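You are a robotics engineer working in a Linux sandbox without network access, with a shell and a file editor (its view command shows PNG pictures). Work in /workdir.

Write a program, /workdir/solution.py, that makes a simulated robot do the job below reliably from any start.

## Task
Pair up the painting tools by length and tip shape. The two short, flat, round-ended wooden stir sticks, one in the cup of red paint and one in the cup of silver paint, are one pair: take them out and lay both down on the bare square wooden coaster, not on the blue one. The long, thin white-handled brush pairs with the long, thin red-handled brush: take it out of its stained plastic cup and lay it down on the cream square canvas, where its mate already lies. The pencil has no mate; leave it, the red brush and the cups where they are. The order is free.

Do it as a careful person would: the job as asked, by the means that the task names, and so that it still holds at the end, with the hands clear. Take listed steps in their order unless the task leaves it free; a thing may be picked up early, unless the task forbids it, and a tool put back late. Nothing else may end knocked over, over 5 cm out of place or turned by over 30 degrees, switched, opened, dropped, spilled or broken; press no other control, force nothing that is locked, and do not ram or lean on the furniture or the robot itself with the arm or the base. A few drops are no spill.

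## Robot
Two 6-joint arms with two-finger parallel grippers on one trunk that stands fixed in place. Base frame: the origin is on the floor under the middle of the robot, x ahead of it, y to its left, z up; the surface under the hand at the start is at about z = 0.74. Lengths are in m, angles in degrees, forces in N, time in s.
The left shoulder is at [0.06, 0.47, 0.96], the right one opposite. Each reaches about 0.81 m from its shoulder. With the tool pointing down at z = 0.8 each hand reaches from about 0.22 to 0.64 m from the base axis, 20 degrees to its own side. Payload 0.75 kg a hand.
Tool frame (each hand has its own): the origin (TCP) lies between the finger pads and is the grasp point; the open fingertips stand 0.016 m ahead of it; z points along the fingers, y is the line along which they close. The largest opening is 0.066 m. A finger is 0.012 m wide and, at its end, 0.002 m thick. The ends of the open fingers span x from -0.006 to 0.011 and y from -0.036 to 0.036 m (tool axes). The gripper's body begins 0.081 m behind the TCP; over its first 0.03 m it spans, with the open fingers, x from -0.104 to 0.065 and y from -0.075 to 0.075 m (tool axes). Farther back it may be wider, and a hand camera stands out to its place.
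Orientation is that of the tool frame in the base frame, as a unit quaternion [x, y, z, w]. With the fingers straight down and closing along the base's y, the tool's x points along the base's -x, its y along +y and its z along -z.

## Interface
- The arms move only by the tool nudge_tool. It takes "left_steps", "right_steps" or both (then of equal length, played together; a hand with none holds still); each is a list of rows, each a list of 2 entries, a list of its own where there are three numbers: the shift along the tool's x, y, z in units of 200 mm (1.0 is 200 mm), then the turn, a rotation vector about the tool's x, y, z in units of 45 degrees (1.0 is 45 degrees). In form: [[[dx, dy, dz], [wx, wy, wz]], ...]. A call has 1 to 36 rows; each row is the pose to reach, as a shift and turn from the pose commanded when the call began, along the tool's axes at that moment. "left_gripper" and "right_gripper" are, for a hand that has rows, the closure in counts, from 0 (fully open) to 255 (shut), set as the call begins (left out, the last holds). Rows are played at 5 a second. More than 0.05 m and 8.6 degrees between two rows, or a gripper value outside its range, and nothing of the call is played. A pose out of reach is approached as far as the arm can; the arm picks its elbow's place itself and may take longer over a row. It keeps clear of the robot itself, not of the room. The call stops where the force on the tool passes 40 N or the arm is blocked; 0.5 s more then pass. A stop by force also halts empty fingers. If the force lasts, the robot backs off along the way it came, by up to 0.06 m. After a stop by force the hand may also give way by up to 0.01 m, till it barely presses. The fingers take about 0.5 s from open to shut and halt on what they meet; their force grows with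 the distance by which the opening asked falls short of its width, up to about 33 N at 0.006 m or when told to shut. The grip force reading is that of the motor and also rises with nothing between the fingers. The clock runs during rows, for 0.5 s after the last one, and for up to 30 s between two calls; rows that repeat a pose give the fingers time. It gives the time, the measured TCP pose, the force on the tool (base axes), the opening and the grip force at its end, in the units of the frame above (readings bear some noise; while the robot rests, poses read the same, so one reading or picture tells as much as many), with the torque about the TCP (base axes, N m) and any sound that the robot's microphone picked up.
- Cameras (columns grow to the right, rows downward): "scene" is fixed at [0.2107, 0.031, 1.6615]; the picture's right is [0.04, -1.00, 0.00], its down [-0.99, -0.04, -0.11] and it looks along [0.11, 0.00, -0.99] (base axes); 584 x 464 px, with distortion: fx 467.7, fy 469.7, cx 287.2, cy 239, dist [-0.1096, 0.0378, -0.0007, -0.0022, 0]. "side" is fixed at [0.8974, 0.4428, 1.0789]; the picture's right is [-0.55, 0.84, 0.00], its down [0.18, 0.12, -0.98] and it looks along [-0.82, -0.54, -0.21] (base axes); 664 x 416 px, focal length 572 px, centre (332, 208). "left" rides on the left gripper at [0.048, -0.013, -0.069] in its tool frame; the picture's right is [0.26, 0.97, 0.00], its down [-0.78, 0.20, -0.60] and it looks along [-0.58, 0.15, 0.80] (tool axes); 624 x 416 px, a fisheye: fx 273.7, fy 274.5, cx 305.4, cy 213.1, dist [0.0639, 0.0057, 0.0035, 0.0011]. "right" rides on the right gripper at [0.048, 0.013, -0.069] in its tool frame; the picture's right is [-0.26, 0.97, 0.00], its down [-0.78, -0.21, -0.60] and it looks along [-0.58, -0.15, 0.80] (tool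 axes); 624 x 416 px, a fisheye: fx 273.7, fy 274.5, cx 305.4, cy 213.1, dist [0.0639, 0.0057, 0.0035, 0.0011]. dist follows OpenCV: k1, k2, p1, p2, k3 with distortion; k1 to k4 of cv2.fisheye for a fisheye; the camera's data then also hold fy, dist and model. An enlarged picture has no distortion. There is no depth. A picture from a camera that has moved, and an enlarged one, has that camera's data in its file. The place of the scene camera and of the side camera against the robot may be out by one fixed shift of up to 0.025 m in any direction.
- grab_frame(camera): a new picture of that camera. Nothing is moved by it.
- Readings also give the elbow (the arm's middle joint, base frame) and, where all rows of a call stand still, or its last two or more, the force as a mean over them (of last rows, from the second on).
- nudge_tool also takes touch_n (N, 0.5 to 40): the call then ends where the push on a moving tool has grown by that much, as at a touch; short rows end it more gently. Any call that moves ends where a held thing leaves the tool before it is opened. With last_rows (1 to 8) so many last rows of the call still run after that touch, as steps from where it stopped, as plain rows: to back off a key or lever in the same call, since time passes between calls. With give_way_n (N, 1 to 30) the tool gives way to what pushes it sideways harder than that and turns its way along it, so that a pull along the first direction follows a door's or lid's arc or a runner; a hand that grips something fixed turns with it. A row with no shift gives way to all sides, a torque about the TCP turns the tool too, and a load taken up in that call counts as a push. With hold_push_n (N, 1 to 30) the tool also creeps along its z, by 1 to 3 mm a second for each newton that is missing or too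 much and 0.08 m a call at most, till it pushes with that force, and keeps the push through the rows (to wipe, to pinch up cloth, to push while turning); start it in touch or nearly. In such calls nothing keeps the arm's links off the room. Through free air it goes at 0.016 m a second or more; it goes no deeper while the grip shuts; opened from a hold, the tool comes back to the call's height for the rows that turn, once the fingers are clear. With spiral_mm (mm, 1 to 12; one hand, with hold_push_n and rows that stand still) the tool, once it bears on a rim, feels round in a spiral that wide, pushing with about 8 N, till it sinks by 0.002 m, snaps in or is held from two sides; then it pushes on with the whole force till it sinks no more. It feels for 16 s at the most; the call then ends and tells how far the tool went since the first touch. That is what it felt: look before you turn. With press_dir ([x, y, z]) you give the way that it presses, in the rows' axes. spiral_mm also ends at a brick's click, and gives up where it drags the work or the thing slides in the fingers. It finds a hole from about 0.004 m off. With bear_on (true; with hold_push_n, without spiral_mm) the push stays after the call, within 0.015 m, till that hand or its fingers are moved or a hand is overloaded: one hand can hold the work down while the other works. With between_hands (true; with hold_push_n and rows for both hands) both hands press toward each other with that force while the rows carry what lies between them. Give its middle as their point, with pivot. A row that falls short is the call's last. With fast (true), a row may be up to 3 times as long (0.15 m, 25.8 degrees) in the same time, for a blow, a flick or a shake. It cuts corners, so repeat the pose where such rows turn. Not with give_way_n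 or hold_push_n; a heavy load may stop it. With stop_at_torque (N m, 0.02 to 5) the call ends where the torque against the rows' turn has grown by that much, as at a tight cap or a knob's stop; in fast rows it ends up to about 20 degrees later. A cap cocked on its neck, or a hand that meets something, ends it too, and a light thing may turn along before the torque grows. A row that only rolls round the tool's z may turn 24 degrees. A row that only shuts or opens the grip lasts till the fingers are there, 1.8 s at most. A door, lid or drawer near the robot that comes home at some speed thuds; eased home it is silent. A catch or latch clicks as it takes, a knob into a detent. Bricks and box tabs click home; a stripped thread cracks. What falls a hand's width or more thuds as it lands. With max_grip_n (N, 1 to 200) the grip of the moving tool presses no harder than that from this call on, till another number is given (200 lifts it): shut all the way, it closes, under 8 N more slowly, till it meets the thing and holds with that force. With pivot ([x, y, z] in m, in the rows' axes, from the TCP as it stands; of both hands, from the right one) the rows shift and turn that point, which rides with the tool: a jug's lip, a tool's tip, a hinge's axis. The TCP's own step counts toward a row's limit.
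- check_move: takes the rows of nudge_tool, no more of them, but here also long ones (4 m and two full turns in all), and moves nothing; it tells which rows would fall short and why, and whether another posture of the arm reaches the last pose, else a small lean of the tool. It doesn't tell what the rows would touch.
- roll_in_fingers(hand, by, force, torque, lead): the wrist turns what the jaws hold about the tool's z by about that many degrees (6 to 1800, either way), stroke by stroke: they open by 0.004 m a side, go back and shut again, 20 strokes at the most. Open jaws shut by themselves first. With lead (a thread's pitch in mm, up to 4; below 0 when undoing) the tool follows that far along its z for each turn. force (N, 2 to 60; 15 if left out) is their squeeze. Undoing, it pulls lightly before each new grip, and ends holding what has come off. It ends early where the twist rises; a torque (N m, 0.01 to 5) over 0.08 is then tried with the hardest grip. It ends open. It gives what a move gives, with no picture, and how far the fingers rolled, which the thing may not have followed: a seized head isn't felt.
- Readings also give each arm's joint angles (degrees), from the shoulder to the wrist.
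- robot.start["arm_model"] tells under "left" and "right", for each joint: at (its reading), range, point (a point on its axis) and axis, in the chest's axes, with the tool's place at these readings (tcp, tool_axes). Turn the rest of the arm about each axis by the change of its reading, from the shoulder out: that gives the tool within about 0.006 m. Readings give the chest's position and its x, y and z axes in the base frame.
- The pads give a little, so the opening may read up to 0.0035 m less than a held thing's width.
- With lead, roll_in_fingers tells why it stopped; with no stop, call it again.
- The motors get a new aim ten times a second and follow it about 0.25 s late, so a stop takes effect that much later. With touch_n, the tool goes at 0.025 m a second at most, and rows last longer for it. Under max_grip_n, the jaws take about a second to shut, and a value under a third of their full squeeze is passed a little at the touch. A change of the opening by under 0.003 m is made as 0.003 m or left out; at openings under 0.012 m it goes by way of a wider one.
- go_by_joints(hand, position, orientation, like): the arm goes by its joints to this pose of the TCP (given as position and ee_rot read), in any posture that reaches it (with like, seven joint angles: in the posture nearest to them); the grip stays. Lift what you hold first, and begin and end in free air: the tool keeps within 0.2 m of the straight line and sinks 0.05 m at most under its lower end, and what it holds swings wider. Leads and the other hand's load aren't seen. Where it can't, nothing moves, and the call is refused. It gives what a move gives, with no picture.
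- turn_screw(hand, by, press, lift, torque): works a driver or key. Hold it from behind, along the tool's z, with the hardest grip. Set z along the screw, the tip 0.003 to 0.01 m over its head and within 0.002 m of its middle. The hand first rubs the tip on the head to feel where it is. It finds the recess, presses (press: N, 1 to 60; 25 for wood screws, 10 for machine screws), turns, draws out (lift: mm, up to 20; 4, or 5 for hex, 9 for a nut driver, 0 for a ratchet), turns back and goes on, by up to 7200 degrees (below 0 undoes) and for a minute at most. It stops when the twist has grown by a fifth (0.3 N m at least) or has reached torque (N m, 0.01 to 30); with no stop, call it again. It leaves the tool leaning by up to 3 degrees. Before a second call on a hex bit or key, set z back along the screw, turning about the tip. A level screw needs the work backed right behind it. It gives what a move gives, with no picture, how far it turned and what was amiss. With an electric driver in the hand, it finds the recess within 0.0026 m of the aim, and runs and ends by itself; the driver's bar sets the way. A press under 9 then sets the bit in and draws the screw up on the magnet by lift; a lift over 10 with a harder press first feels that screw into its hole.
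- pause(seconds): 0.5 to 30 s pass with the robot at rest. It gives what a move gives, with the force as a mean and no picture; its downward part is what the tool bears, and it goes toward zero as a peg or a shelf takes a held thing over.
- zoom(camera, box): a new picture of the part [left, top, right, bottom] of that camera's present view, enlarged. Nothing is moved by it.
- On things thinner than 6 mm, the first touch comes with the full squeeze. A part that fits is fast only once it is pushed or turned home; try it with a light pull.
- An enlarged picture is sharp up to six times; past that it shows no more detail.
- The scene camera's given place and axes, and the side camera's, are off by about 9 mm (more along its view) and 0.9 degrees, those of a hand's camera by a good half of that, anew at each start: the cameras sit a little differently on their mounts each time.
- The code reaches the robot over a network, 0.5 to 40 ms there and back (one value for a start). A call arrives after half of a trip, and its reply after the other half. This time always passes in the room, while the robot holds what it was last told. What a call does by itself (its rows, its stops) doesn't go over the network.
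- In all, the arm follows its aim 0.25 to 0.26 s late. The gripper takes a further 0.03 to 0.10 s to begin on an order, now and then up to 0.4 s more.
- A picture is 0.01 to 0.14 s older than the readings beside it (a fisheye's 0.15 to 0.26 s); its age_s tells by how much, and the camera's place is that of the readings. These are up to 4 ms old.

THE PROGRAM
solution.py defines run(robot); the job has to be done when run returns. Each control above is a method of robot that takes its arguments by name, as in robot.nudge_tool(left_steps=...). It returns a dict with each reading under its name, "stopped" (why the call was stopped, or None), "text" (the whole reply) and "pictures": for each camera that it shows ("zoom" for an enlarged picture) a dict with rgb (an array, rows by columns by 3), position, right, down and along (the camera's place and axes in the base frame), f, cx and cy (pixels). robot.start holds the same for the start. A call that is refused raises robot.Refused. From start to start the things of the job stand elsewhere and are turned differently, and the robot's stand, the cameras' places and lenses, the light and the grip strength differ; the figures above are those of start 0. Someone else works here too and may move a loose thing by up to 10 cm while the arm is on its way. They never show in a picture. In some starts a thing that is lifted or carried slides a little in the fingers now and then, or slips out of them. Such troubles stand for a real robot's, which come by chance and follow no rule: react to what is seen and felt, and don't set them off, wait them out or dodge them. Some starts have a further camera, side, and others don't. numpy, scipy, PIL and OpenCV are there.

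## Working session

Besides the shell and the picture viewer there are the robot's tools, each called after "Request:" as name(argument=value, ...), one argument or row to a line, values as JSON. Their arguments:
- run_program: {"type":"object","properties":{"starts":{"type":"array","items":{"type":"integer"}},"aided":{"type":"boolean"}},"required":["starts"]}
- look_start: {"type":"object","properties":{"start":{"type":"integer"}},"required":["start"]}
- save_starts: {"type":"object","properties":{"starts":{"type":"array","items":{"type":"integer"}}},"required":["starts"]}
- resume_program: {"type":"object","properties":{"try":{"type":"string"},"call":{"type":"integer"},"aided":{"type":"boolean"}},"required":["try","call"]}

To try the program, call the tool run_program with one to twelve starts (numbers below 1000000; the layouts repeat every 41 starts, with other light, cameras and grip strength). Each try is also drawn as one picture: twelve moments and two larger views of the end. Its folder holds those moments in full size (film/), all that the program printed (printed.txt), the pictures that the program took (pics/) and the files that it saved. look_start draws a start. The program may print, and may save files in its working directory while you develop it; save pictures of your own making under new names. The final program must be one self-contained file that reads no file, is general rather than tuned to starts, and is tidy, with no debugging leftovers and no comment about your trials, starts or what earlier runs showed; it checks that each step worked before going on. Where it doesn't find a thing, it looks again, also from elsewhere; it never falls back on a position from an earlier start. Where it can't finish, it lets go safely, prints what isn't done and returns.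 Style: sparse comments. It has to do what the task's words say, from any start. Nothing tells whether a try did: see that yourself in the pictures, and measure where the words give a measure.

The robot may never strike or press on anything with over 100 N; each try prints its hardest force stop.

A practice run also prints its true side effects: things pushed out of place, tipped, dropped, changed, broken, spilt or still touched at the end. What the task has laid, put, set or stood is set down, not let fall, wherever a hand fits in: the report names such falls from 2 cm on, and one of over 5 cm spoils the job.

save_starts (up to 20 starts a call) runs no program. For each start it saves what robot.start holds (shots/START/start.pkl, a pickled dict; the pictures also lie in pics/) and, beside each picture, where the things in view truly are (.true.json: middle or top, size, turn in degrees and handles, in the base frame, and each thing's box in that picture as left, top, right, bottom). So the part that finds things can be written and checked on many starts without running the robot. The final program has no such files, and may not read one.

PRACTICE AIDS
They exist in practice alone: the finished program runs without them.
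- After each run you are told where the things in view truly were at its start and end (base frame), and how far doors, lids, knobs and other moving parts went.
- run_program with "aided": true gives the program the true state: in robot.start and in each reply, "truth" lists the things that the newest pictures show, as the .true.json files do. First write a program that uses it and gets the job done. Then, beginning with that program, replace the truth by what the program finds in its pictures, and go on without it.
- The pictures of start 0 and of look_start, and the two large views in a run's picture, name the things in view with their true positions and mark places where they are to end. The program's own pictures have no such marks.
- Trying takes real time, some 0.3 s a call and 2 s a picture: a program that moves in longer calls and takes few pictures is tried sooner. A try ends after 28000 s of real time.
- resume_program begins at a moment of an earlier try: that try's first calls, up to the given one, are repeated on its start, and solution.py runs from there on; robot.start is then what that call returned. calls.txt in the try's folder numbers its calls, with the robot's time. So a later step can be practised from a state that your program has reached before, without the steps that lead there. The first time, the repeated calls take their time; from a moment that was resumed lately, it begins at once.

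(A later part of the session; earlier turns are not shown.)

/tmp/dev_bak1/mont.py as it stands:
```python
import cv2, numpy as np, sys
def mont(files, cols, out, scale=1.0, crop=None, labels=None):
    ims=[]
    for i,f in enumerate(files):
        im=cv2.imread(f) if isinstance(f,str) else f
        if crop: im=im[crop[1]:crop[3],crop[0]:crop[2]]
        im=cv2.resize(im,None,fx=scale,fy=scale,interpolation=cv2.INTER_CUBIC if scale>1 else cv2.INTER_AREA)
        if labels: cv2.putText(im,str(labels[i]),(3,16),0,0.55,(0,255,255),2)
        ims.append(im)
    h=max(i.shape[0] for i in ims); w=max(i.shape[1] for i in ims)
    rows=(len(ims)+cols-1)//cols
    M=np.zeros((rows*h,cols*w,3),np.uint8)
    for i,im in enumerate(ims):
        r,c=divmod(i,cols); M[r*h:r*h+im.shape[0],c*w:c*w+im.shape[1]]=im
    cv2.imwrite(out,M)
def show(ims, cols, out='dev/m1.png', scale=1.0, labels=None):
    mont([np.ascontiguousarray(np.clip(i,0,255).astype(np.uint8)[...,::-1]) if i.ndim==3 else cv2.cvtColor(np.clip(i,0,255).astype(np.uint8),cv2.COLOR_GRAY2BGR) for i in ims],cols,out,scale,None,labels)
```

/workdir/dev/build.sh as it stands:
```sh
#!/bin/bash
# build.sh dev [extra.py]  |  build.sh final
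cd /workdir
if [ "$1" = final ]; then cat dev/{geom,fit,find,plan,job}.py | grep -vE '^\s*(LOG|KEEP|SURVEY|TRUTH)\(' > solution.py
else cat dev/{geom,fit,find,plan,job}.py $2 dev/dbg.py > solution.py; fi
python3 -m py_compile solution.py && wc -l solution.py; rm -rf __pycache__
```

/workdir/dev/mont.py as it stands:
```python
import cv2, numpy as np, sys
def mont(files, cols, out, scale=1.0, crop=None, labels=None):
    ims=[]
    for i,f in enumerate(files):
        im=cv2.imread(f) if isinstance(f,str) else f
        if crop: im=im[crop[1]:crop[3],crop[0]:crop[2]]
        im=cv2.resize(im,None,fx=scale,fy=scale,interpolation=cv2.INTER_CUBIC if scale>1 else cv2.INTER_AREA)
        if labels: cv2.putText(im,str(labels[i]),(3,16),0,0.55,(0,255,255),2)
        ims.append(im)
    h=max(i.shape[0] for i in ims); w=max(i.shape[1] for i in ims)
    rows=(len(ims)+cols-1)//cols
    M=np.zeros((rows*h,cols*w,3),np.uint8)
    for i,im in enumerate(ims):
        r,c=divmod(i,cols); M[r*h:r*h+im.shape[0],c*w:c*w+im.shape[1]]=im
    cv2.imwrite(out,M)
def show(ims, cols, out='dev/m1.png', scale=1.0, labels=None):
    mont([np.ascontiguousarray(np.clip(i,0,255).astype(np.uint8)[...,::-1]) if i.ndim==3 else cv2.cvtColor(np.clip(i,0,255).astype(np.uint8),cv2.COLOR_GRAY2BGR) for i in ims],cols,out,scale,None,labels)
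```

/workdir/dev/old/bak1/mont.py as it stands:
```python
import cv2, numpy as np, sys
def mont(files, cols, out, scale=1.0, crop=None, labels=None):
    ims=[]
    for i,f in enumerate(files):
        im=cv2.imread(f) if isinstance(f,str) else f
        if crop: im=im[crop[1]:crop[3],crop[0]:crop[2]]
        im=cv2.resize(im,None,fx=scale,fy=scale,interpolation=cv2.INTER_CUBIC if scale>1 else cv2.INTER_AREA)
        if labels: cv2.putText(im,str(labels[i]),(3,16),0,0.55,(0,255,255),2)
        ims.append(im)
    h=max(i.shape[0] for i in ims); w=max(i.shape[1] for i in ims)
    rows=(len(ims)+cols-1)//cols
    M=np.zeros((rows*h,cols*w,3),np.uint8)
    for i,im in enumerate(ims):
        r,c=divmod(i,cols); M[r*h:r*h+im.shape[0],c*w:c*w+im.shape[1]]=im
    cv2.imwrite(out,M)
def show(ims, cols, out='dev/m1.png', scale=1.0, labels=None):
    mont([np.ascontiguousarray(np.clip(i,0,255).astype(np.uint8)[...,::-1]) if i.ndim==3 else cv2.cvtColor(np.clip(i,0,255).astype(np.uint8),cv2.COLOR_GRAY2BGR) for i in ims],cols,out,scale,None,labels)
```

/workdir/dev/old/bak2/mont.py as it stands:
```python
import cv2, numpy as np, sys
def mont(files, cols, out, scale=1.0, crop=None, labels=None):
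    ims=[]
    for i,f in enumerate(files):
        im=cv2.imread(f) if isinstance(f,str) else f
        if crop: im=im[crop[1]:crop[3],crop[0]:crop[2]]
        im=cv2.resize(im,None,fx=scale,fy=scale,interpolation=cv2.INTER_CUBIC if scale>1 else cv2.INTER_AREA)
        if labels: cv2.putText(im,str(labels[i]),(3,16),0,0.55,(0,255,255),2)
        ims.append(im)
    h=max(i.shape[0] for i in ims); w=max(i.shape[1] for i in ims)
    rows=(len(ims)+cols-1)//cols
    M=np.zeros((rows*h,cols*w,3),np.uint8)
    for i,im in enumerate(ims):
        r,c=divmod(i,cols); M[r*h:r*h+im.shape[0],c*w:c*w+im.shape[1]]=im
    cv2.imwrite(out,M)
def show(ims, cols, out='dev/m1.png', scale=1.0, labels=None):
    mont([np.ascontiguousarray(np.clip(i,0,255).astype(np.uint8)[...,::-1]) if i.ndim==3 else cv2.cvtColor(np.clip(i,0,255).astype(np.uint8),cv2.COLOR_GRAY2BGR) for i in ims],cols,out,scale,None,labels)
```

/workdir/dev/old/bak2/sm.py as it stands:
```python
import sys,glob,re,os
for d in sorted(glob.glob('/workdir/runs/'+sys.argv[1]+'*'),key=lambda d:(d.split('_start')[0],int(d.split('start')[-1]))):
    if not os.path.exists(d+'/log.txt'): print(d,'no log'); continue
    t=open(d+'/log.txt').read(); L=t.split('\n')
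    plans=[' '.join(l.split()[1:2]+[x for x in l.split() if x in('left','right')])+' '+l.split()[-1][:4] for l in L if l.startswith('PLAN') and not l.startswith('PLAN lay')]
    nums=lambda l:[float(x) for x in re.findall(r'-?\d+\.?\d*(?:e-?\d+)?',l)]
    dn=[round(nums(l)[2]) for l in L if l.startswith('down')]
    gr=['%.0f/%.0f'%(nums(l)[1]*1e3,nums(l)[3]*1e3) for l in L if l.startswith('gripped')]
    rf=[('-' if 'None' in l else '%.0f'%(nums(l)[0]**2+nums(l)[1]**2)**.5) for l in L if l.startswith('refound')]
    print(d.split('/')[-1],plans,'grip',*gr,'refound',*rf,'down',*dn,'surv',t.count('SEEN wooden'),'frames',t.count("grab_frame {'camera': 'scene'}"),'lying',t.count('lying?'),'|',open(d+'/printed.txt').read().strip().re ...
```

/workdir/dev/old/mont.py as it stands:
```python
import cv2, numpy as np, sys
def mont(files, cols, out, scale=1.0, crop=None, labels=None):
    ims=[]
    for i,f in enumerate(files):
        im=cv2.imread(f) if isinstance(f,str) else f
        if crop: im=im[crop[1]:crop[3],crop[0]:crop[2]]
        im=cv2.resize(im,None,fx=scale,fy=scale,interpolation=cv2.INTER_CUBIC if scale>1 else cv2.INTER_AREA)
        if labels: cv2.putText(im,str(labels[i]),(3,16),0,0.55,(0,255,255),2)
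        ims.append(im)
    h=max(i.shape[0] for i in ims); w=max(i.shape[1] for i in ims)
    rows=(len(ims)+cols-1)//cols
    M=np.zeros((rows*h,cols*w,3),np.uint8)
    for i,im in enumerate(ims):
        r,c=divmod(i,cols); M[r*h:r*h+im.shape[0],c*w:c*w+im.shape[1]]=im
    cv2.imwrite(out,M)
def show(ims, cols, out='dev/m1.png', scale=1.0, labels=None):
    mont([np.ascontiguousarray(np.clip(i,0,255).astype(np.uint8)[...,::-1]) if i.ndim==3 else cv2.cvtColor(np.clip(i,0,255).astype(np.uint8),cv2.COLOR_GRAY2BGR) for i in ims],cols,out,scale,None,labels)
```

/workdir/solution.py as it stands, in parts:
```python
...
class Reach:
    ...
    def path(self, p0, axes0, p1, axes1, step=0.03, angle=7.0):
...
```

```bash
cd /workdir && python3 dev/sm.py 050 | cut -c1-260; grep -h "marks" runs/050*/log.txt; cat runs/050*/printed.txt; dev/build.sh final; awk 'length>120' solution.py | wc -l; grep -cE 'LOG|KEEP|TRUTH|SURVEY|open\(|pickle' solution.py; cp dev/{geom,fit,find,plan,job}.py dev/old/bak8/; cp solution.py dev/old/bak8/solution_final.py
```

```text
050_start123 surv 4 frames 4  | white l 62/50/0.0/0/0.028 c0.53 g5.4/51/1 rf10 dn-6  | silver r 66/20/0.0/0/0.028 c1.30 g7.0/22/0 rf11 dn1  | red l 66/20/0.0/0/0.028 c0.79 g8.5/19/9 rf15 dn11
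050_start133 surv 4 frames 4  | white l 70/50/0.0/0/0.028 c0.61 g5.8/48/3 rf13 dn-4  | silver r 54/20/0.0/0/0.028 c0.57 g8.7/19/4 rf12 dn2  | red l 58/20/0.0/0/0.028 c0.43 g8.1/22/4 rf16 dn1
050_start135 surv 4 frames 4  | white l 62/50/0.0/0/0.028 c0.48 g4.7/53/2 rf2 dn-0  | silver r 58/20/0.0/0/0.028 c0.45 g8.6/24/3 rf8 dn-0  | red l 58/20/0.0/0/0.028 c0.29 g8.8/26/7 rf8 dn1
050_start142 surv 4 frames 4  | white l 62/50/0.0/0/0.028 c0.93 g6.5/53/2 rf11 dn-6  | silver l 70/20/0.0/0/0.028 c0.58 g6.5/22/0 rf5 dn2  | red l 62/20/0.0/0/0.028 c0.37 g7.0/20/1 rf5 dn1
050_start144 surv 4 frames 4  | white l 70/50/0.0/0/0.028 c1.09 g5.3/52/1 rf7 dn-3  | silver l 70/20/0.0/0/0.028 c5.23 g6.8/22/1 rf8 dn1  | red l 54/20/0.0/0/0.028 c0.90 g6.0/17/-3 rf10 dn3
050_start152 surv 4 frames 4  | white l 70/50/0.0/0/0.028 c0.98 g4.6/45/-1 rf7 dn-4  | silver l 66/20/0.0/0/0.028 c0.50 g7.0/18/1 rf8 dn-3  | red l 58/20/0.0/0/0.028 c0.47 g8.7/24/3 rf22 dn0
050_start164 surv 4 frames 4  | white l 62/50/0.0/0/0.028 c0.57 g5.6/54/0 rf4 dn-3  | silver r 70/20/0.0/0/0.028 c1.40 g7.0/25/-0 rf10 dn0  | red l 66/20/0.0/0/0.028 c0.81 g7.7/18/5 rf9 dn-2
050_start178 surv 4 frames 4  | white l 66/50/0.0/0/0.028 c0.98 g5.0/49/-1 rf8 dn-2  | silver r 54/20/0.0/0/0.028 c4.73 g8.6/22/2 rf11 dn3  | red l 42/20/0.0/0/0.028 c4.05 g8.9/27/7 rf17 dn2
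  marks [0.    0.01  0.004] 0.9696 1.329
  marks [0.012 0.006 0.004] 0.8711 1.1481
  marks [0.002 0.    0.004] 1.3862 1.8077
  marks [ 0.01  -0.004  0.004] 1.2316 1.697
  marks [ 0.006 -0.004  0.004] 1.0651 1.5455
  marks [0.006 0.004 0.004] 0.8685 1.1538
  marks [0.    0.004 0.004] 1.1885 1.5833
  marks [0.008 0.002 0.004] 0.8197 1.0714
1681 solution.py
0
0
```

Request:
run_program(
  starts=[30,31,32,33,34,35,36,37,38,39,40],
)

```text
start 30: the program ran to its end; ended at 152 s after 101 calls; force stops 0; side effects: none; picture: runs/051_start30/film.png
truly, at the start (base frame, m): red stir stick middle [0.296, 0.089, 0.791], turned -45.0 degrees; square coaster middle [0.544, 0.025, 0.743], turned 157.0 degrees; silver stir stick middle [0.333, -0.077, 0.791], turned 11.0 degrees; art brush middle [0.504, 0.208, 0.814], turned 110.0 degrees; stretched canvas middle [0.31, 0.3, 0.758], turned -90.0 degrees; silver paint cup middle [0.33, -0.06, 0.768], turned -90.0 degrees; red paint cup middle [0.31, 0.1, 0.768], turned -30.0 degrees; pencil middle [0.3, -0.15, 0.744], turned -90.0 degrees; craft brush middle [0.348, 0.3, 0.78], turned -90.0 degrees; sponge middle [0.495, -0.175, 0.756]; stained cup middle [0.48, 0.2, 0.771], turned -90.0 degrees; gold paint flip lid middle [0.532, 0.396, 0.836], turned to -0.0 degrees (shut 0.0, open 150.0); gold paint cap middle [0.532, 0.396, 0.824], turned -1.0 degrees; sanding block middle [0.595, -0.175, 0.755], turned -86.0 degrees; gold paint bottle middle [0.532, 0.396, 0.784], turned -1.0 degrees; pearl paint flip lid middle [0.557, 0.452, 0.836], turned to -0.0 degrees (shut 0.0, open 150.0)
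truly, at the end (base frame, m): red stir stick middle [0.545, 0.035, 0.747], turned -146.0 degrees; square coaster middle [0.542, 0.027, 0.743], turned 157.0 degrees; silver stir stick middle [0.525, 0.02, 0.747], turned -137.0 degrees; art brush middle [0.337, 0.267, 0.78], turned -79.0 degrees; stretched canvas middle [0.31, 0.298, 0.758], turned -90.0 degrees; black paint flip lid middle [0.455, -0.685, 0.836], turned to -0.0 degrees (shut 0.0, open 150.0); black paint cap middle [0.455, -0.685, 0.824], turned -115.0 degrees; white paint flip lid middle [0.501, -0.65, 0.836], turned to -0.0 degrees (shut 0.0, open 150.0); white paint cap middle [0.501, -0.65, 0.824], turned -101.0 degrees; black paint bottle middle [0.455, -0.685, 0.784], turned -115.0 degrees; blue paint flip lid middle [0.547, -0.615, 0.836], turned to -0.0 degrees (shut 0.0, open 150.0); blue paint cap middle [0.547, -0.615, 0.824], turned -87.0 degrees; white paint bottle middle [0.501, -0.65, 0.784], turned -101.0 degrees; pearl paint flip lid middle [0.557, 0.452, 0.836], turned to -0.0 degrees (shut 0.0, open 150.0); gold paint flip lid middle [0.532, 0.396, 0.836], turned to -0.0 degrees (shut 0.0, open 150.0); pearl paint cap middle [0.557, 0.452, 0.824], turned -5.0 degrees
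truly, parts that move: gold paint flip lid turns from 0 (shut) to 150 (open) degrees: -0 at the start, -0 to -0 on the way, -0 at the end; pearl paint flip lid turns from 0 (shut) to 150 (open) degrees: -0 at the start, -0 to -0 on the way, -0 at the end; black paint flip lid turns from 0 (shut) to 150 (open) degrees: -0 at the start, -0 to -0 on the way, -0 at the end; white paint flip lid turns from 0 (shut) to 150 (open) degrees: -0 at the start, -0 to -0 on the way, -0 at the end; blue paint flip lid turns from 0 (shut) to 150 (open) degrees: -0 at the start, -0 to -0 on the way, -0 at the end; kitchen scale tare button slides from 0 (shut) to 2 (open) mm: -0 at the start, -0 to -0 on the way, -0 at the end

start 31: the program ran to its end; ended at 146 s after 96 calls; force stops 0; side effects: none; picture: runs/051_start31/film.png
truly, at the start (base frame, m): red stir stick middle [0.346, -0.011, 0.791], turned -45.0 degrees; square coaster middle [0.552, -0.148, 0.743], turned -2.0 degrees; silver stir stick middle [0.383, -0.177, 0.791], turned 11.0 degrees; art brush middle [0.554, 0.108, 0.814], turned 110.0 degrees; stretched canvas middle [0.36, 0.2, 0.758], turned -90.0 degrees; craft brush middle [0.398, 0.2, 0.78], turned -90.0 degrees; silver paint cup middle [0.38, -0.16, 0.768], turned -90.0 degrees; pencil middle [0.35, -0.25, 0.744], turned -90.0 degrees; red paint cup middle [0.36, 0.0, 0.768], turned -30.0 degrees; stained cup middle [0.53, 0.1, 0.771], turned -90.0 degrees; gold paint flip lid middle [0.582, 0.296, 0.836], turned to -0.0 degrees (shut 0.0, open 150.0); gold paint cap middle [0.582, 0.296, 0.824], turned -1.0 degrees; sponge middle [0.545, -0.275, 0.756]; gold paint bottle middle [0.582, 0.296, 0.784], turned -1.0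 degrees; pearl paint flip lid middle [0.607, 0.352, 0.836], turned to -0.0 degrees (shut 0.0, open 150.0); pearl paint cap middle [0.607, 0.352, 0.824], turned -5.0 degrees
truly, at the end (base frame, m): red stir stick middle [0.557, -0.139, 0.747], turned -117.0 degrees; square coaster middle [0.545, -0.16, 0.743], turned -1.0 degrees; silver stir stick middle [0.539, -0.159, 0.747], turned -116.0 degrees; art brush middle [0.35, 0.242, 0.78], turned 95.0 degrees; stretched canvas middle [0.36, 0.197, 0.758], turned -90.0 degrees; black paint flip lid middle [0.505, -0.785, 0.836], turned to -0.0 degrees (shut 0.0, open 150.0); black paint cap middle [0.505, -0.785, 0.824], turned -115.0 degrees; kitchen scale tare button middle [0.508, -0.49, 0.759], slid to -0.0 (shut 0.0, open 0.002); white paint flip lid middle [0.551, -0.75, 0.836], turned to -0.0 degrees (shut 0.0, open 150.0); white paint cap middle [0.551, -0.75, 0.824], turned -101.0 degrees; black paint bottle middle [0.505, -0.785, 0.784], turned -115.0 degrees; blue paint flip lid middle [0.597, -0.715, 0.836], turned to -0.0 degrees (shut 0.0, open 150.0); round blank middle [0.555, -0.605, 0.743], turned -90.0 degrees; blue paint cap middle [0.597, -0.715, 0.824], turned -87.0 degrees; white paint bottle middle [0.551, -0.75, 0.784], turned -101.0 degrees; kitchen scale middle [0.573, -0.445, 0.749], turned -90.0 degrees
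truly, parts that move: gold paint flip lid turns from 0 (shut) to 150 (open) degrees: -0 at the start, -0 to -0 on the way, -0 at the end; pearl paint flip lid turns from 0 (shut) to 150 (open) degrees: -0 at the start, -0 to -0 on the way, -0 at the end; kitchen scale tare button slides from 0 (shut) to 2 (open) mm: -0 at the start, -0 to -0 on the way, -0 at the end; blue paint flip lid turns from 0 (shut) to 150 (open) degrees: -0 at the start, -0 to -0 on the way, -0 at the end; black paint flip lid turns from 0 (shut) to 150 (open) degrees: -0 at the start, -0 to -0 on the way, -0 at the end; white paint flip lid turns from 0 (shut) to 150 (open) degrees: -0 at the start, -0 to -0 on the way, -0 at the end

start 32: the program ran to its end; ended at 156 s after 106 calls; force stops 0; side effects: none; picture: runs/051_start32/film.png
truly, at the start (base frame, m): red stir stick middle [0.296, 0.039, 0.791], turned -45.0 degrees; square coaster middle [0.452, -0.067, 0.743], turned -152.0 degrees; silver stir stick middle [0.333, -0.127, 0.791], turned 11.0 degrees; art brush middle [0.504, 0.158, 0.814], turned 110.0 degrees; stretched canvas middle [0.31, 0.25, 0.758], turned -90.0 degrees; silver paint cup middle [0.33, -0.11, 0.768], turned -90.0 degrees; craft brush middle [0.348, 0.25, 0.78], turned -90.0 degrees; red paint cup middle [0.31, 0.05, 0.768], turned -30.0 degrees; pencil middle [0.3, -0.2, 0.744], turned -90.0 degrees; stained cup middle [0.48, 0.15, 0.771], turned -90.0 degrees; sponge middle [0.495, -0.225, 0.756]; gold paint flip lid middle [0.532, 0.346, 0.836], turned to -0.0 degrees (shut 0.0, open 150.0); gold paint cap middle [0.532, 0.346, 0.824], turned -1.0 degrees; gold paint bottle middle [0.532, 0.346, 0.784], turned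 -1.0 degrees; sanding block middle [0.595, -0.225, 0.755], turned -86.0 degrees; pearl paint flip lid middle [0.557, 0.402, 0.836], turned to -0.0 degrees (shut 0.0, open 150.0)
truly, at the end (base frame, m): red stir stick middle [0.457, -0.043, 0.747], turned -140.0 degrees; square coaster middle [0.447, -0.066, 0.743], turned -151.0 degrees; silver stir stick middle [0.444, -0.073, 0.747], turned -139.0 degrees; art brush middle [0.314, 0.212, 0.78], turned -81.0 degrees; stretched canvas middle [0.31, 0.251, 0.758], turned -90.0 degrees; black paint flip lid middle [0.455, -0.735, 0.836], turned to -0.0 degrees (shut 0.0, open 150.0); black paint cap middle [0.455, -0.735, 0.824], turned -115.0 degrees; white paint flip lid middle [0.501, -0.7, 0.836], turned to -0.0 degrees (shut 0.0, open 150.0); white paint cap middle [0.501, -0.7, 0.824], turned -101.0 degrees; blue paint flip lid middle [0.547, -0.665, 0.836], turned to -0.0 degrees (shut 0.0, open 150.0); black paint bottle middle [0.455, -0.735, 0.784], turned -115.0 degrees; blue paint cap middle [0.547, -0.665, 0.824], turned -87.0 degrees; kitchen scale tare button middle [0.458, -0.44, 0.759], slid to -0.0 (shut 0.0, open 0.002); white paint bottle middle [0.501, -0.7, 0.784], turned -101.0 degrees; round blank middle [0.505, -0.555, 0.743], turned -90.0 degrees; blue paint bottle middle [0.547, -0.665, 0.784], turned -87.0 degrees
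truly, parts that move: gold paint flip lid turns from 0 (shut) to 150 (open) degrees: -0 at the start, -0 to -0 on the way, -0 at the end; pearl paint flip lid turns from 0 (shut) to 150 (open) degrees: -0 at the start, -0 to -0 on the way, -0 at the end; black paint flip lid turns from 0 (shut) to 150 (open) degrees: -0 at the start, -0 to -0 on the way, -0 at the end; white paint flip lid turns from 0 (shut) to 150 (open) degrees: -0 at the start, -0 to -0 on the way, -0 at the end; blue paint flip lid turns from 0 (shut) to 150 (open) degrees: -0 at the start, -0 to -0 on the way, -0 at the end; kitchen scale tare button slides from 0 (shut) to 2 (open) mm: -0 at the start, -0 to -0 on the way, -0 at the end

start 33: the program ran to its end; ended at 152 s after 100 calls; force stops 0; side effects: none; picture: runs/051_start33/film.png
truly, at the start (base frame, m): red stir stick middle [0.296, 0.089, 0.791], turned -45.0 degrees; square coaster middle [0.496, 0.006, 0.743], turned 97.0 degrees; silver stir stick middle [0.333, -0.077, 0.791], turned 11.0 degrees; art brush middle [0.504, 0.208, 0.814], turned 110.0 degrees; stretched canvas middle [0.31, 0.3, 0.758], turned -90.0 degrees; gold paint flip lid middle [0.532, 0.396, 0.836], turned to -0.0 degrees (shut 0.0, open 150.0); gold paint cap middle [0.532, 0.396, 0.824], turned -1.0 degrees; silver paint cup middle [0.33, -0.06, 0.768], turned -90.0 degrees; pearl paint flip lid middle [0.557, 0.452, 0.836], turned to -0.0 degrees (shut 0.0, open 150.0); red paint cup middle [0.31, 0.1, 0.768], turned -30.0 degrees; pearl paint cap middle [0.557, 0.452, 0.824], turned -5.0 degrees; gold paint bottle middle [0.532, 0.396, 0.784], turned -1.0 degrees; craft brush middle [0.348, 0.3, 0.78], turned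 -90.0 degrees; pencil middle [0.3, -0.15, 0.744], turned -90.0 degrees; pearl paint bottle middle [0.557, 0.452, 0.784], turned -5.0 degrees; stained cup middle [0.48, 0.2, 0.771], turned -90.0 degrees
truly, at the end (base frame, m): red stir stick middle [0.505, 0.024, 0.747], turned -148.0 degrees; square coaster middle [0.494, 0.009, 0.743], turned 97.0 degrees; silver stir stick middle [0.487, 0.001, 0.747], turned -149.0 degrees; art brush middle [0.307, 0.263, 0.78], turned -92.0 degrees; stretched canvas middle [0.31, 0.3, 0.758], turned -90.0 degrees; black paint flip lid middle [0.455, -0.685, 0.836], turned to -0.0 degrees (shut 0.0, open 150.0); black paint cap middle [0.455, -0.685, 0.824], turned -115.0 degrees; white paint flip lid middle [0.501, -0.65, 0.836], turned to -0.0 degrees (shut 0.0, open 150.0); white paint cap middle [0.501, -0.65, 0.824], turned -101.0 degrees; black paint bottle middle [0.455, -0.685, 0.784], turned -115.0 degrees; blue paint flip lid middle [0.547, -0.615, 0.836], turned to -0.0 degrees (shut 0.0, open 150.0); blue paint cap middle [0.547, -0.615, 0.824], turned -87.0 degrees; white paint bottle middle [0.501, -0.65, 0.784], turned -101.0 degrees; pearl paint flip lid middle [0.557, 0.452, 0.836], turned to -0.0 degrees (shut 0.0, open 150.0); gold paint flip lid middle [0.532, 0.396, 0.836], turned to -0.0 degrees (shut 0.0, open 150.0); pearl paint cap middle [0.557, 0.452, 0.824], turned -5.0 degrees
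truly, parts that move: gold paint flip lid turns from 0 (shut) to 150 (open) degrees: -0 at the start, -0 to -0 on the way, -0 at the end; pearl paint flip lid turns from 0 (shut) to 150 (open) degrees: -0 at the start, -0 to -0 on the way, -0 at the end; black paint flip lid turns from 0 (shut) to 150 (open) degrees: -0 at the start, -0 to -0 on the way, -0 at the end; kitchen scale tare button slides from 0 (shut) to 2 (open) mm: -0 at the start, -0 to -0 on the way, -0 at the end; white paint flip lid turns from 0 (shut) to 150 (open) degrees: -0 at the start, -0 to -0 on the way, -0 at the end; blue paint flip lid turns from 0 (shut) to 150 (open) degrees: -0 at the start, -0 to -0 on the way, -0 at the end

start 34: the program ran to its end; ended at 162 s after 114 calls; force stops 0; side effects: none; picture: runs/051_start34/film.png
truly, at the start (base frame, m): red stir stick middle [0.346, 0.039, 0.791], turned -45.0 degrees; square coaster middle [0.559, 0.009, 0.743], turned -57.0 degrees; silver stir stick middle [0.383, -0.127, 0.791], turned 11.0 degrees; art brush middle [0.554, 0.158, 0.814], turned 110.0 degrees; stretched canvas middle [0.36, 0.25, 0.758], turned -90.0 degrees; gold paint flip lid middle [0.582, 0.346, 0.836], turned to -0.0 degrees (shut 0.0, open 150.0); craft brush middle [0.398, 0.25, 0.78], turned -90.0 degrees; gold paint cap middle [0.582, 0.346, 0.824], turned -1.0 degrees; pearl paint flip lid middle [0.607, 0.402, 0.836], turned to -0.0 degrees (shut 0.0, open 150.0); pearl paint cap middle [0.607, 0.402, 0.824], turned -5.0 degrees; gold paint bottle middle [0.582, 0.346, 0.784], turned -1.0 degrees; pearl paint bottle middle [0.607, 0.402, 0.784], turned -5.0 degrees; silver paint cup middle [0.38, -0.11, 0.768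], turned -90.0 degrees; stained cup middle [0.53, 0.15, 0.771], turned -90.0 degrees; red paint cup middle [0.36, 0.05, 0.768], turned -30.0 degrees; pencil middle [0.35, -0.2, 0.744], turned -90.0 degrees
truly, at the end (base frame, m): red stir stick middle [0.558, 0.023, 0.748], turned -95.0 degrees; square coaster middle [0.557, 0.005, 0.743], turned -55.0 degrees; silver stir stick middle [0.561, -0.005, 0.747], turned -73.0 degrees; art brush middle [0.356, 0.199, 0.78], turned 85.0 degrees; stretched canvas middle [0.36, 0.248, 0.758], turned -90.0 degrees; black paint flip lid middle [0.505, -0.735, 0.836], turned to -0.0 degrees (shut 0.0, open 150.0); black paint cap middle [0.505, -0.735, 0.824], turned -115.0 degrees; white paint flip lid middle [0.551, -0.7, 0.836], turned to -0.0 degrees (shut 0.0, open 150.0); white paint cap middle [0.551, -0.7, 0.824], turned -101.0 degrees; black paint bottle middle [0.505, -0.735, 0.784], turned -115.0 degrees; kitchen scale tare button middle [0.508, -0.44, 0.759], slid to -0.0 (shut 0.0, open 0.002); blue paint flip lid middle [0.597, -0.665, 0.836], turned to -0.0 degrees (shut 0.0, open 150.0); blue paint cap middle [0.597, -0.665, 0.824], turned -87.0 degrees; white paint bottle middle [0.551, -0.7, 0.784], turned -101.0 degrees; round blank middle [0.555, -0.555, 0.743], turned -90.0 degrees; blue paint bottle middle [0.597, -0.665, 0.784], turned -87.0 degrees
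truly, parts that move: gold paint flip lid turns from 0 (shut) to 150 (open) degrees: -0 at the start, -0 to -0 on the way, -0 at the end; pearl paint flip lid turns from 0 (shut) to 150 (open) degrees: -0 at the start, -0 to -0 on the way, -0 at the end; kitchen scale tare button slides from 0 (shut) to 2 (open) mm: -0 at the start, -0 to -0 on the way, -0 at the end; blue paint flip lid turns from 0 (shut) to 150 (open) degrees: -0 at the start, -0 to -0 on the way, -0 at the end; black paint flip lid turns from 0 (shut) to 150 (open) degrees: -0 at the start, -0 to -0 on the way, -0 at the end; white paint flip lid turns from 0 (shut) to 150 (open) degrees: -0 at the start, -0 to -0 on the way, -0 at the end

start 35: the program ran to its end; ended at 150 s after 102 calls; force stops 0; side effects: none; picture: runs/051_start35/film.png
truly, at the start (base frame, m): red stir stick middle [0.346, 0.039, 0.791], turned -45.0 degrees; square coaster middle [0.579, -0.081, 0.743], turned -52.0 degrees; silver stir stick middle [0.383, -0.127, 0.791], turned 11.0 degrees; art brush middle [0.554, 0.158, 0.814], turned 110.0 degrees; stretched canvas middle [0.36, 0.25, 0.758], turned -90.0 degrees; craft brush middle [0.398, 0.25, 0.78], turned -90.0 degrees; red paint cup middle [0.36, 0.05, 0.768], turned -30.0 degrees; stained cup middle [0.53, 0.15, 0.771], turned -90.0 degrees; gold paint flip lid middle [0.582, 0.346, 0.836], turned to -0.0 degrees (shut 0.0, open 150.0); silver paint cup middle [0.38, -0.11, 0.768], turned -90.0 degrees; gold paint cap middle [0.582, 0.346, 0.824], turned -1.0 degrees; pencil middle [0.35, -0.2, 0.744], turned -90.0 degrees; gold paint bottle middle [0.582, 0.346, 0.784], turned -1.0 degrees; pearl paint flip lid middle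 [0.607, 0.402, 0.836], turned to -0.0 degrees (shut 0.0, open 150.0); pearl paint cap middle [0.607, 0.402, 0.824], turned -5.0 degrees; pearl paint bottle middle [0.607, 0.402, 0.784], turned -5.0 degrees
truly, at the end (base frame, m): red stir stick middle [0.587, -0.066, 0.747], turned -95.0 degrees; square coaster middle [0.58, -0.082, 0.743], turned -52.0 degrees; silver stir stick middle [0.582, -0.095, 0.747], turned -98.0 degrees; art brush middle [0.361, 0.208, 0.78], turned -80.0 degrees; stretched canvas middle [0.36, 0.25, 0.758], turned -90.0 degrees; black paint flip lid middle [0.505, -0.735, 0.836], turned to -0.0 degrees (shut 0.0, open 150.0); black paint cap middle [0.505, -0.735, 0.824], turned -115.0 degrees; white paint flip lid middle [0.551, -0.7, 0.836], turned to -0.0 degrees (shut 0.0, open 150.0); white paint cap middle [0.551, -0.7, 0.824], turned -101.0 degrees; black paint bottle middle [0.505, -0.735, 0.784], turned -115.0 degrees; kitchen scale tare button middle [0.508, -0.44, 0.759], slid to -0.0 (shut 0.0, open 0.002); blue paint flip lid middle [0.597, -0.665, 0.836], turned to -0.0 degrees (shut 0.0, open 150.0); blue paint cap middle [0.597, -0.665, 0.824], turned -87.0 degrees; white paint bottle middle [0.551, -0.7, 0.784], turned -101.0 degrees; round blank middle [0.555, -0.555, 0.743], turned -90.0 degrees; blue paint bottle middle [0.597, -0.665, 0.784], turned -87.0 degrees
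truly, parts that move: gold paint flip lid turns from 0 (shut) to 150 (open) degrees: -0 at the start, -0 to -0 on the way, -0 at the end; pearl paint flip lid turns from 0 (shut) to 150 (open) degrees: -0 at the start, -0 to -0 on the way, -0 at the end; kitchen scale tare button slides from 0 (shut) to 2 (open) mm: -0 at the start, -0 to -0 on the way, -0 at the end; blue paint flip lid turns from 0 (shut) to 150 (open) degrees: -0 at the start, -0 to -0 on the way, -0 at the end; white paint flip lid turns from 0 (shut) to 150 (open) degrees: -0 at the start, -0 to -0 on the way, -0 at the end; black paint flip lid turns from 0 (shut) to 150 (open) degrees: -0 at the start, -0 to -0 on the way, -0 at the end

start 36: the program ran to its end; ended at 145 s after 93 calls; force stops 0; side effects: none; picture: runs/051_start36/film.png
truly, at the start (base frame, m): red stir stick middle [0.296, -0.011, 0.791], turned -45.0 degrees; square coaster middle [0.559, -0.119, 0.743], turned -57.0 degrees; silver stir stick middle [0.333, -0.177, 0.791], turned 11.0 degrees; art brush middle [0.504, 0.108, 0.814], turned 110.0 degrees; stretched canvas middle [0.31, 0.2, 0.758], turned -90.0 degrees; craft brush middle [0.347, 0.2, 0.78], turned -90.0 degrees; silver paint cup middle [0.33, -0.16, 0.768], turned -90.0 degrees; red paint cup middle [0.31, 0.0, 0.768], turned -30.0 degrees; stained cup middle [0.48, 0.1, 0.771], turned -90.0 degrees; pencil middle [0.3, -0.25, 0.744], turned -90.0 degrees; gold paint flip lid middle [0.532, 0.296, 0.836], turned to -0.0 degrees (shut 0.0, open 150.0); gold paint cap middle [0.532, 0.296, 0.824], turned -1.0 degrees; sponge middle [0.495, -0.275, 0.756]; gold paint bottle middle [0.532, 0.296, 0.784], turned -1.0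 degrees; pearl paint flip lid middle [0.557, 0.352, 0.836], turned to -0.0 degrees (shut 0.0, open 150.0); pearl paint cap middle [0.557, 0.352, 0.824], turned -5.0 degrees
truly, at the end (base frame, m): red stir stick middle [0.56, -0.114, 0.747], turned -102.0 degrees; square coaster middle [0.558, -0.12, 0.743], turned -56.0 degrees; silver stir stick middle [0.553, -0.137, 0.747], turned -101.0 degrees; art brush middle [0.299, 0.163, 0.78], turned 78.0 degrees; stretched canvas middle [0.31, 0.2, 0.758], turned -90.0 degrees; black paint flip lid middle [0.455, -0.785, 0.836], turned to -0.0 degrees (shut 0.0, open 150.0); black paint cap middle [0.455, -0.785, 0.824], turned -115.0 degrees; kitchen scale tare button middle [0.458, -0.49, 0.759], slid to -0.0 (shut 0.0, open 0.002); white paint flip lid middle [0.501, -0.75, 0.836], turned to -0.0 degrees (shut 0.0, open 150.0); white paint cap middle [0.501, -0.75, 0.824], turned -101.0 degrees; blue paint flip lid middle [0.547, -0.715, 0.836], turned to -0.0 degrees (shut 0.0, open 150.0); blue paint cap middle [0.547, -0.715, 0.824], turned -87.0 degrees; black paint bottle middle [0.455, -0.785, 0.784], turned -115.0 degrees; round blank middle [0.505, -0.605, 0.743], turned -90.0 degrees; white paint bottle middle [0.501, -0.75, 0.784], turned -101.0 degrees; blue paint bottle middle [0.547, -0.715, 0.784], turned -87.0 degrees
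truly, parts that move: gold paint flip lid turns from 0 (shut) to 150 (open) degrees: -0 at the start, -0 to -0 on the way, -0 at the end; pearl paint flip lid turns from 0 (shut) to 150 (open) degrees: -0 at the start, -0 to -0 on the way, -0 at the end; black paint flip lid turns from 0 (shut) to 150 (open) degrees: -0 at the start, -0 to -0 on the way, -0 at the end; white paint flip lid turns from 0 (shut) to 150 (open) degrees: -0 at the start, -0 to -0 on the way, -0 at the end; kitchen scale tare button slides from 0 (shut) to 2 (open) mm: -0 at the start, -0 to -0 on the way, -0 at the end; blue paint flip lid turns from 0 (shut) to 150 (open) degrees: -0 at the start, -0 to -0 on the way, -0 at the end

start 37: the program ran to its end; ended at 142 s after 94 calls; force stops 0; side effects: none; picture: runs/051_start37/film.png
truly, at the start (base frame, m): red stir stick middle [0.296, -0.011, 0.791], turned -45.0 degrees; square coaster middle [0.572, -0.05, 0.743], turned 126.0 degrees; silver stir stick middle [0.333, -0.177, 0.791], turned 11.0 degrees; art brush middle [0.504, 0.108, 0.814], turned 110.0 degrees; stretched canvas middle [0.31, 0.2, 0.758], turned -90.0 degrees; craft brush middle [0.348, 0.2, 0.78], turned -90.0 degrees; gold paint flip lid middle [0.532, 0.296, 0.836], turned to -0.0 degrees (shut 0.0, open 150.0); silver paint cup middle [0.33, -0.16, 0.768], turned -90.0 degrees; gold paint cap middle [0.532, 0.296, 0.824], turned -1.0 degrees; stained cup middle [0.48, 0.1, 0.771], turned -90.0 degrees; red paint cup middle [0.31, 0.0, 0.768], turned -30.0 degrees; gold paint bottle middle [0.532, 0.296, 0.784], turned -1.0 degrees; pearl paint flip lid middle [0.557, 0.352, 0.836], turned to -0.0 degrees (shut 0.0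, open 150.0); pearl paint cap middle [0.557, 0.352, 0.824], turned -5.0 degrees; pencil middle [0.3, -0.25, 0.744], turned -90.0 degrees; pearl paint bottle middle [0.557, 0.352, 0.784], turned -5.0 degrees
truly, at the end (base frame, m): red stir stick middle [0.571, -0.068, 0.747], turned -77.0 degrees; square coaster middle [0.571, -0.053, 0.743], turned 127.0 degrees; silver stir stick middle [0.566, -0.044, 0.747], turned -77.0 degrees; art brush middle [0.316, 0.161, 0.78], turned -82.0 degrees; stretched canvas middle [0.31, 0.201, 0.758], turned -90.0 degrees; kitchen scale tare button middle [0.458, -0.49, 0.759], slid to -0.0 (shut 0.0, open 0.002); white paint flip lid middle [0.501, -0.75, 0.836], turned to -0.0 degrees (shut 0.0, open 150.0); white paint cap middle [0.501, -0.75, 0.824], turned -101.0 degrees; blue paint flip lid middle [0.547, -0.715, 0.836], turned to -0.0 degrees (shut 0.0, open 150.0); blue paint cap middle [0.547, -0.715, 0.824], turned -87.0 degrees; round blank middle [0.505, -0.605, 0.743], turned -90.0 degrees; white paint bottle middle [0.501, -0.75, 0.784], turned -101.0 degrees; kitchen scale middle [0.523, -0.445, 0.749], turned -90.0 degrees; blue paint bottle middle [0.547, -0.715, 0.784], turned -87.0 degrees; pearl paint flip lid middle [0.557, 0.352, 0.836], turned to -0.0 degrees (shut 0.0, open 150.0); pearl paint cap middle [0.557, 0.352, 0.824], turned -5.0 degrees
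truly, parts that move: gold paint flip lid turns from 0 (shut) to 150 (open) degrees: -0 at the start, -0 to -0 on the way, -0 at the end; pearl paint flip lid turns from 0 (shut) to 150 (open) degrees: -0 at the start, -0 to -0 on the way, -0 at the end; black paint flip lid turns from 0 (shut) to 150 (open) degrees: -0 at the start, -0 to -0 on the way, -0 at the end; kitchen scale tare button slides from 0 (shut) to 2 (open) mm: -0 at the start, -0 to -0 on the way, -0 at the end; white paint flip lid turns from 0 (shut) to 150 (open) degrees: -0 at the start, -0 to -0 on the way, -0 at the end; blue paint flip lid turns from 0 (shut) to 150 (open) degrees: -0 at the start, -0 to -0 on the way, -0 at the end

start 38: the program ran to its end; ended at 153 s after 108 calls; force stops 0; side effects: none; picture: runs/051_start38/film.png
truly, at the start (base frame, m): red stir stick middle [0.296, -0.011, 0.791], turned -45.0 degrees; square coaster middle [0.446, -0.037, 0.743], turned -110.0 degrees; silver stir stick middle [0.333, -0.177, 0.791], turned 11.0 degrees; art brush middle [0.504, 0.108, 0.814], turned 110.0 degrees; stretched canvas middle [0.31, 0.2, 0.758], turned -90.0 degrees; craft brush middle [0.347, 0.2, 0.78], turned -90.0 degrees; gold paint flip lid middle [0.532, 0.296, 0.836], turned to -0.0 degrees (shut 0.0, open 150.0); silver paint cup middle [0.33, -0.16, 0.768], turned -90.0 degrees; gold paint cap middle [0.532, 0.296, 0.824], turned -1.0 degrees; stained cup middle [0.48, 0.1, 0.771], turned -90.0 degrees; red paint cup middle [0.31, 0.0, 0.768], turned -30.0 degrees; gold paint bottle middle [0.532, 0.296, 0.784], turned -1.0 degrees; pearl paint flip lid middle [0.557, 0.352, 0.836], turned to -0.0 degrees (shut 0.0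, open 150.0); pearl paint cap middle [0.557, 0.352, 0.824], turned -5.0 degrees; pencil middle [0.3, -0.25, 0.744], turned -90.0 degrees; pearl paint bottle middle [0.557, 0.352, 0.784], turned -5.0 degrees
truly, at the end (base frame, m): red stir stick middle [0.448, -0.026, 0.747], turned -143.0 degrees; square coaster middle [0.441, -0.035, 0.743], turned -110.0 degrees; silver stir stick middle [0.428, -0.045, 0.747], turned 37.0 degrees; art brush middle [0.306, 0.235, 0.78], turned 99.0 degrees; stretched canvas middle [0.31, 0.198, 0.758], turned -90.0 degrees; black paint flip lid middle [0.455, -0.785, 0.836], turned to -0.0 degrees (shut 0.0, open 150.0); kitchen scale tare button middle [0.458, -0.49, 0.759], slid to -0.0 (shut 0.0, open 0.002); black paint cap middle [0.455, -0.785, 0.824], turned -115.0 degrees; white paint flip lid middle [0.501, -0.75, 0.836], turned to -0.0 degrees (shut 0.0, open 150.0); white paint cap middle [0.501, -0.75, 0.824], turned -101.0 degrees; blue paint flip lid middle [0.547, -0.715, 0.836], turned to -0.0 degrees (shut 0.0, open 150.0); blue paint cap middle [0.547, -0.715, 0.824], turned -87.0 degrees; round blank middle [0.505, -0.605, 0.743], turned -90.0 degrees; black paint bottle middle [0.455, -0.785, 0.784], turned -115.0 degrees; white paint bottle middle [0.501, -0.75, 0.784], turned -101.0 degrees; blue paint bottle middle [0.547, -0.715, 0.784], turned -87.0 degrees
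truly, parts that move: gold paint flip lid turns from 0 (shut) to 150 (open) degrees: -0 at the start, -0 to -0 on the way, -0 at the end; pearl paint flip lid turns from 0 (shut) to 150 (open) degrees: -0 at the start, -0 to -0 on the way, -0 at the end; black paint flip lid turns from 0 (shut) to 150 (open) degrees: -0 at the start, -0 to -0 on the way, -0 at the end; kitchen scale tare button slides from 0 (shut) to 2 (open) mm: -0 at the start, -0 to -0 on the way, -0 at the end; white paint flip lid turns from 0 (shut) to 150 (open) degrees: -0 at the start, -0 to -0 on the way, -0 at the end; blue paint flip lid turns from 0 (shut) to 150 (open) degrees: -0 at the start, -0 to -0 on the way, -0 at the end

start 39: the program ran to its end; ended at 168 s after 111 calls; force stops 0; side effects: none; picture: runs/051_start39/film.png
truly, at the start (base frame, m): red stir stick middle [0.346, -0.011, 0.791], turned -45.0 degrees; square coaster middle [0.636, -0.098, 0.743], turned -168.0 degrees; silver stir stick middle [0.383, -0.177, 0.791], turned 11.0 degrees; art brush middle [0.554, 0.108, 0.814], turned 110.0 degrees; stretched canvas middle [0.36, 0.2, 0.758], turned -90.0 degrees; silver paint cup middle [0.38, -0.16, 0.768], turned -90.0 degrees; craft brush middle [0.397, 0.2, 0.78], turned -90.0 degrees; pencil middle [0.35, -0.25, 0.744], turned -90.0 degrees; red paint cup middle [0.36, 0.0, 0.768], turned -30.0 degrees; stained cup middle [0.53, 0.1, 0.771], turned -90.0 degrees; gold paint flip lid middle [0.582, 0.296, 0.836], turned to -0.0 degrees (shut 0.0, open 150.0); sponge middle [0.545, -0.275, 0.756]; gold paint cap middle [0.582, 0.296, 0.824], turned -1.0 degrees; gold paint bottle middle [0.582, 0.296, 0.784], turned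 -1.0 degrees; pearl paint flip lid middle [0.607, 0.352, 0.836], turned to -0.0 degrees (shut 0.0, open 150.0); pearl paint cap middle [0.607, 0.352, 0.824], turned -5.0 degrees
truly, at the end (base frame, m): red stir stick middle [0.627, -0.086, 0.747], turned -85.0 degrees; square coaster middle [0.631, -0.109, 0.743], turned -167.0 degrees; silver stir stick middle [0.639, -0.115, 0.747], turned -83.0 degrees; art brush middle [0.349, 0.237, 0.78], turned 101.0 degrees; stretched canvas middle [0.36, 0.2, 0.758], turned -90.0 degrees; black paint flip lid middle [0.505, -0.785, 0.836], turned to -0.0 degrees (shut 0.0, open 150.0); black paint cap middle [0.505, -0.785, 0.824], turned -115.0 degrees; kitchen scale tare button middle [0.508, -0.49, 0.759], slid to -0.0 (shut 0.0, open 0.002); white paint flip lid middle [0.551, -0.75, 0.836], turned to -0.0 degrees (shut 0.0, open 150.0); white paint cap middle [0.551, -0.75, 0.824], turned -101.0 degrees; black paint bottle middle [0.505, -0.785, 0.784], turned -115.0 degrees; blue paint flip lid middle [0.597, -0.715, 0.836], turned to -0.0 degrees (shut 0.0, open 150.0); round blank middle [0.555, -0.605, 0.743], turned -90.0 degrees; blue paint cap middle [0.597, -0.715, 0.824], turned -87.0 degrees; white paint bottle middle [0.551, -0.75, 0.784], turned -101.0 degrees; blue paint bottle middle [0.597, -0.715, 0.784], turned -87.0 degrees
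truly, parts that move: gold paint flip lid turns from 0 (shut) to 150 (open) degrees: -0 at the start, -0 to -0 on the way, -0 at the end; pearl paint flip lid turns from 0 (shut) to 150 (open) degrees: -0 at the start, -0 to -0 on the way, -0 at the end; kitchen scale tare button slides from 0 (shut) to 2 (open) mm: -0 at the start, -0 to -0 on the way, -0 at the end; black paint flip lid turns from 0 (shut) to 150 (open) degrees: -0 at the start, -0 to -0 on the way, -0 at the end; white paint flip lid turns from 0 (shut) to 150 (open) degrees: -0 at the start, -0 to -0 on the way, -0 at the end; blue paint flip lid turns from 0 (shut) to 150 (open) degrees: -0 at the start, -0 to -0 on the way, -0 at the end

start 40: the program ran to its end; ended at 155 s after 110 calls; force stops 0; side effects: none; picture: runs/051_start40/film.png
truly, at the start (base frame, m): red stir stick middle [0.296, 0.039, 0.791], turned -45.0 degrees; square coaster middle [0.523, -0.04, 0.743], turned -121.0 degrees; silver stir stick middle [0.333, -0.127, 0.791], turned 11.0 degrees; art brush middle [0.504, 0.158, 0.814], turned 110.0 degrees; stretched canvas middle [0.31, 0.25, 0.758], turned -90.0 degrees; silver paint cup middle [0.33, -0.11, 0.768], turned -90.0 degrees; red paint cup middle [0.31, 0.05, 0.768], turned -30.0 degrees; pencil middle [0.3, -0.2, 0.744], turned -90.0 degrees; craft brush middle [0.348, 0.25, 0.78], turned -90.0 degrees; sponge middle [0.495, -0.225, 0.756]; stained cup middle [0.48, 0.15, 0.771], turned -90.0 degrees; gold paint flip lid middle [0.532, 0.346, 0.836], turned to -0.0 degrees (shut 0.0, open 150.0); sanding block middle [0.595, -0.225, 0.755], turned -86.0 degrees; gold paint cap middle [0.532, 0.346, 0.824], turned -1.0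 degrees; gold paint bottle middle [0.532, 0.346, 0.784], turned -1.0 degrees; pearl paint flip lid middle [0.557, 0.402, 0.836], turned to -0.0 degrees (shut 0.0, open 150.0)
truly, at the end (base frame, m): red stir stick middle [0.532, -0.025, 0.747], turned -117.0 degrees; square coaster middle [0.52, -0.037, 0.743], turned -121.0 degrees; silver stir stick middle [0.51, -0.044, 0.747], turned -109.0 degrees; art brush middle [0.308, 0.21, 0.78], turned -85.0 degrees; stretched canvas middle [0.31, 0.248, 0.758], turned -90.0 degrees; black paint flip lid middle [0.455, -0.735, 0.836], turned to -0.0 degrees (shut 0.0, open 150.0); black paint cap middle [0.455, -0.735, 0.824], turned -115.0 degrees; white paint flip lid middle [0.501, -0.7, 0.836], turned to -0.0 degrees (shut 0.0, open 150.0); white paint cap middle [0.501, -0.7, 0.824], turned -101.0 degrees; black paint bottle middle [0.455, -0.735, 0.784], turned -115.0 degrees; blue paint flip lid middle [0.547, -0.665, 0.836], turned to -0.0 degrees (shut 0.0, open 150.0); blue paint cap middle [0.547, -0.665, 0.824], turned -87.0 degrees; white paint bottle middle [0.501, -0.7, 0.784], turned -101.0 degrees; kitchen scale tare button middle [0.458, -0.44, 0.759], slid to -0.0 (shut 0.0, open 0.002); round blank middle [0.505, -0.555, 0.743], turned -90.0 degrees; pearl paint flip lid middle [0.557, 0.402, 0.836], turned to -0.0 degrees (shut 0.0, open 150.0)
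truly, parts that move: gold paint flip lid turns from 0 (shut) to 150 (open) degrees: -0 at the start, -0 to -0 on the way, -0 at the end; pearl paint flip lid turns from 0 (shut) to 150 (open) degrees: -0 at the start, -0 to -0 on the way, -0 at the end; black paint flip lid turns from 0 (shut) to 150 (open) degrees: -0 at the start, -0 to -0 on the way, -0 at the end; white paint flip lid turns from 0 (shut) to 150 (open) degrees: -0 at the start, -0 to -0 on the way, -0 at the end; blue paint flip lid turns from 0 (shut) to 150 (open) degrees: -0 at the start, -0 to -0 on the way, -0 at the end; kitchen scale tare button slides from 0 (shut) to 2 (open) mm: -0 at the start, -0 to -0 on the way, -0 at the end
```

```bash
cd /workdir && cat runs/051*/printed.txt; cmp solution.py runs/051_start30/solution.py && echo same; python3 - <<'E'
import sys,glob,cv2; sys.path.insert(0,'dev')
from mont import show
from PIL import Image
import numpy as np
ims=[];lab=[]
for s in range(30,41):
    f=sorted(glob.glob(f'runs/051_start{s}/pics/*.png'))
    i=max(k for k,x in enumerate(f) if x.endswith('scene.png'))
    for x in f[i+1:i+3]:
        ims.append(cv2.resize(np.array(Image.open(x).convert('RGB')),(290,230),interpolation=cv2.INTER_AREA)); lab.append(str(s))
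show(ims,4,labels=lab)
E
```

```text
same
```

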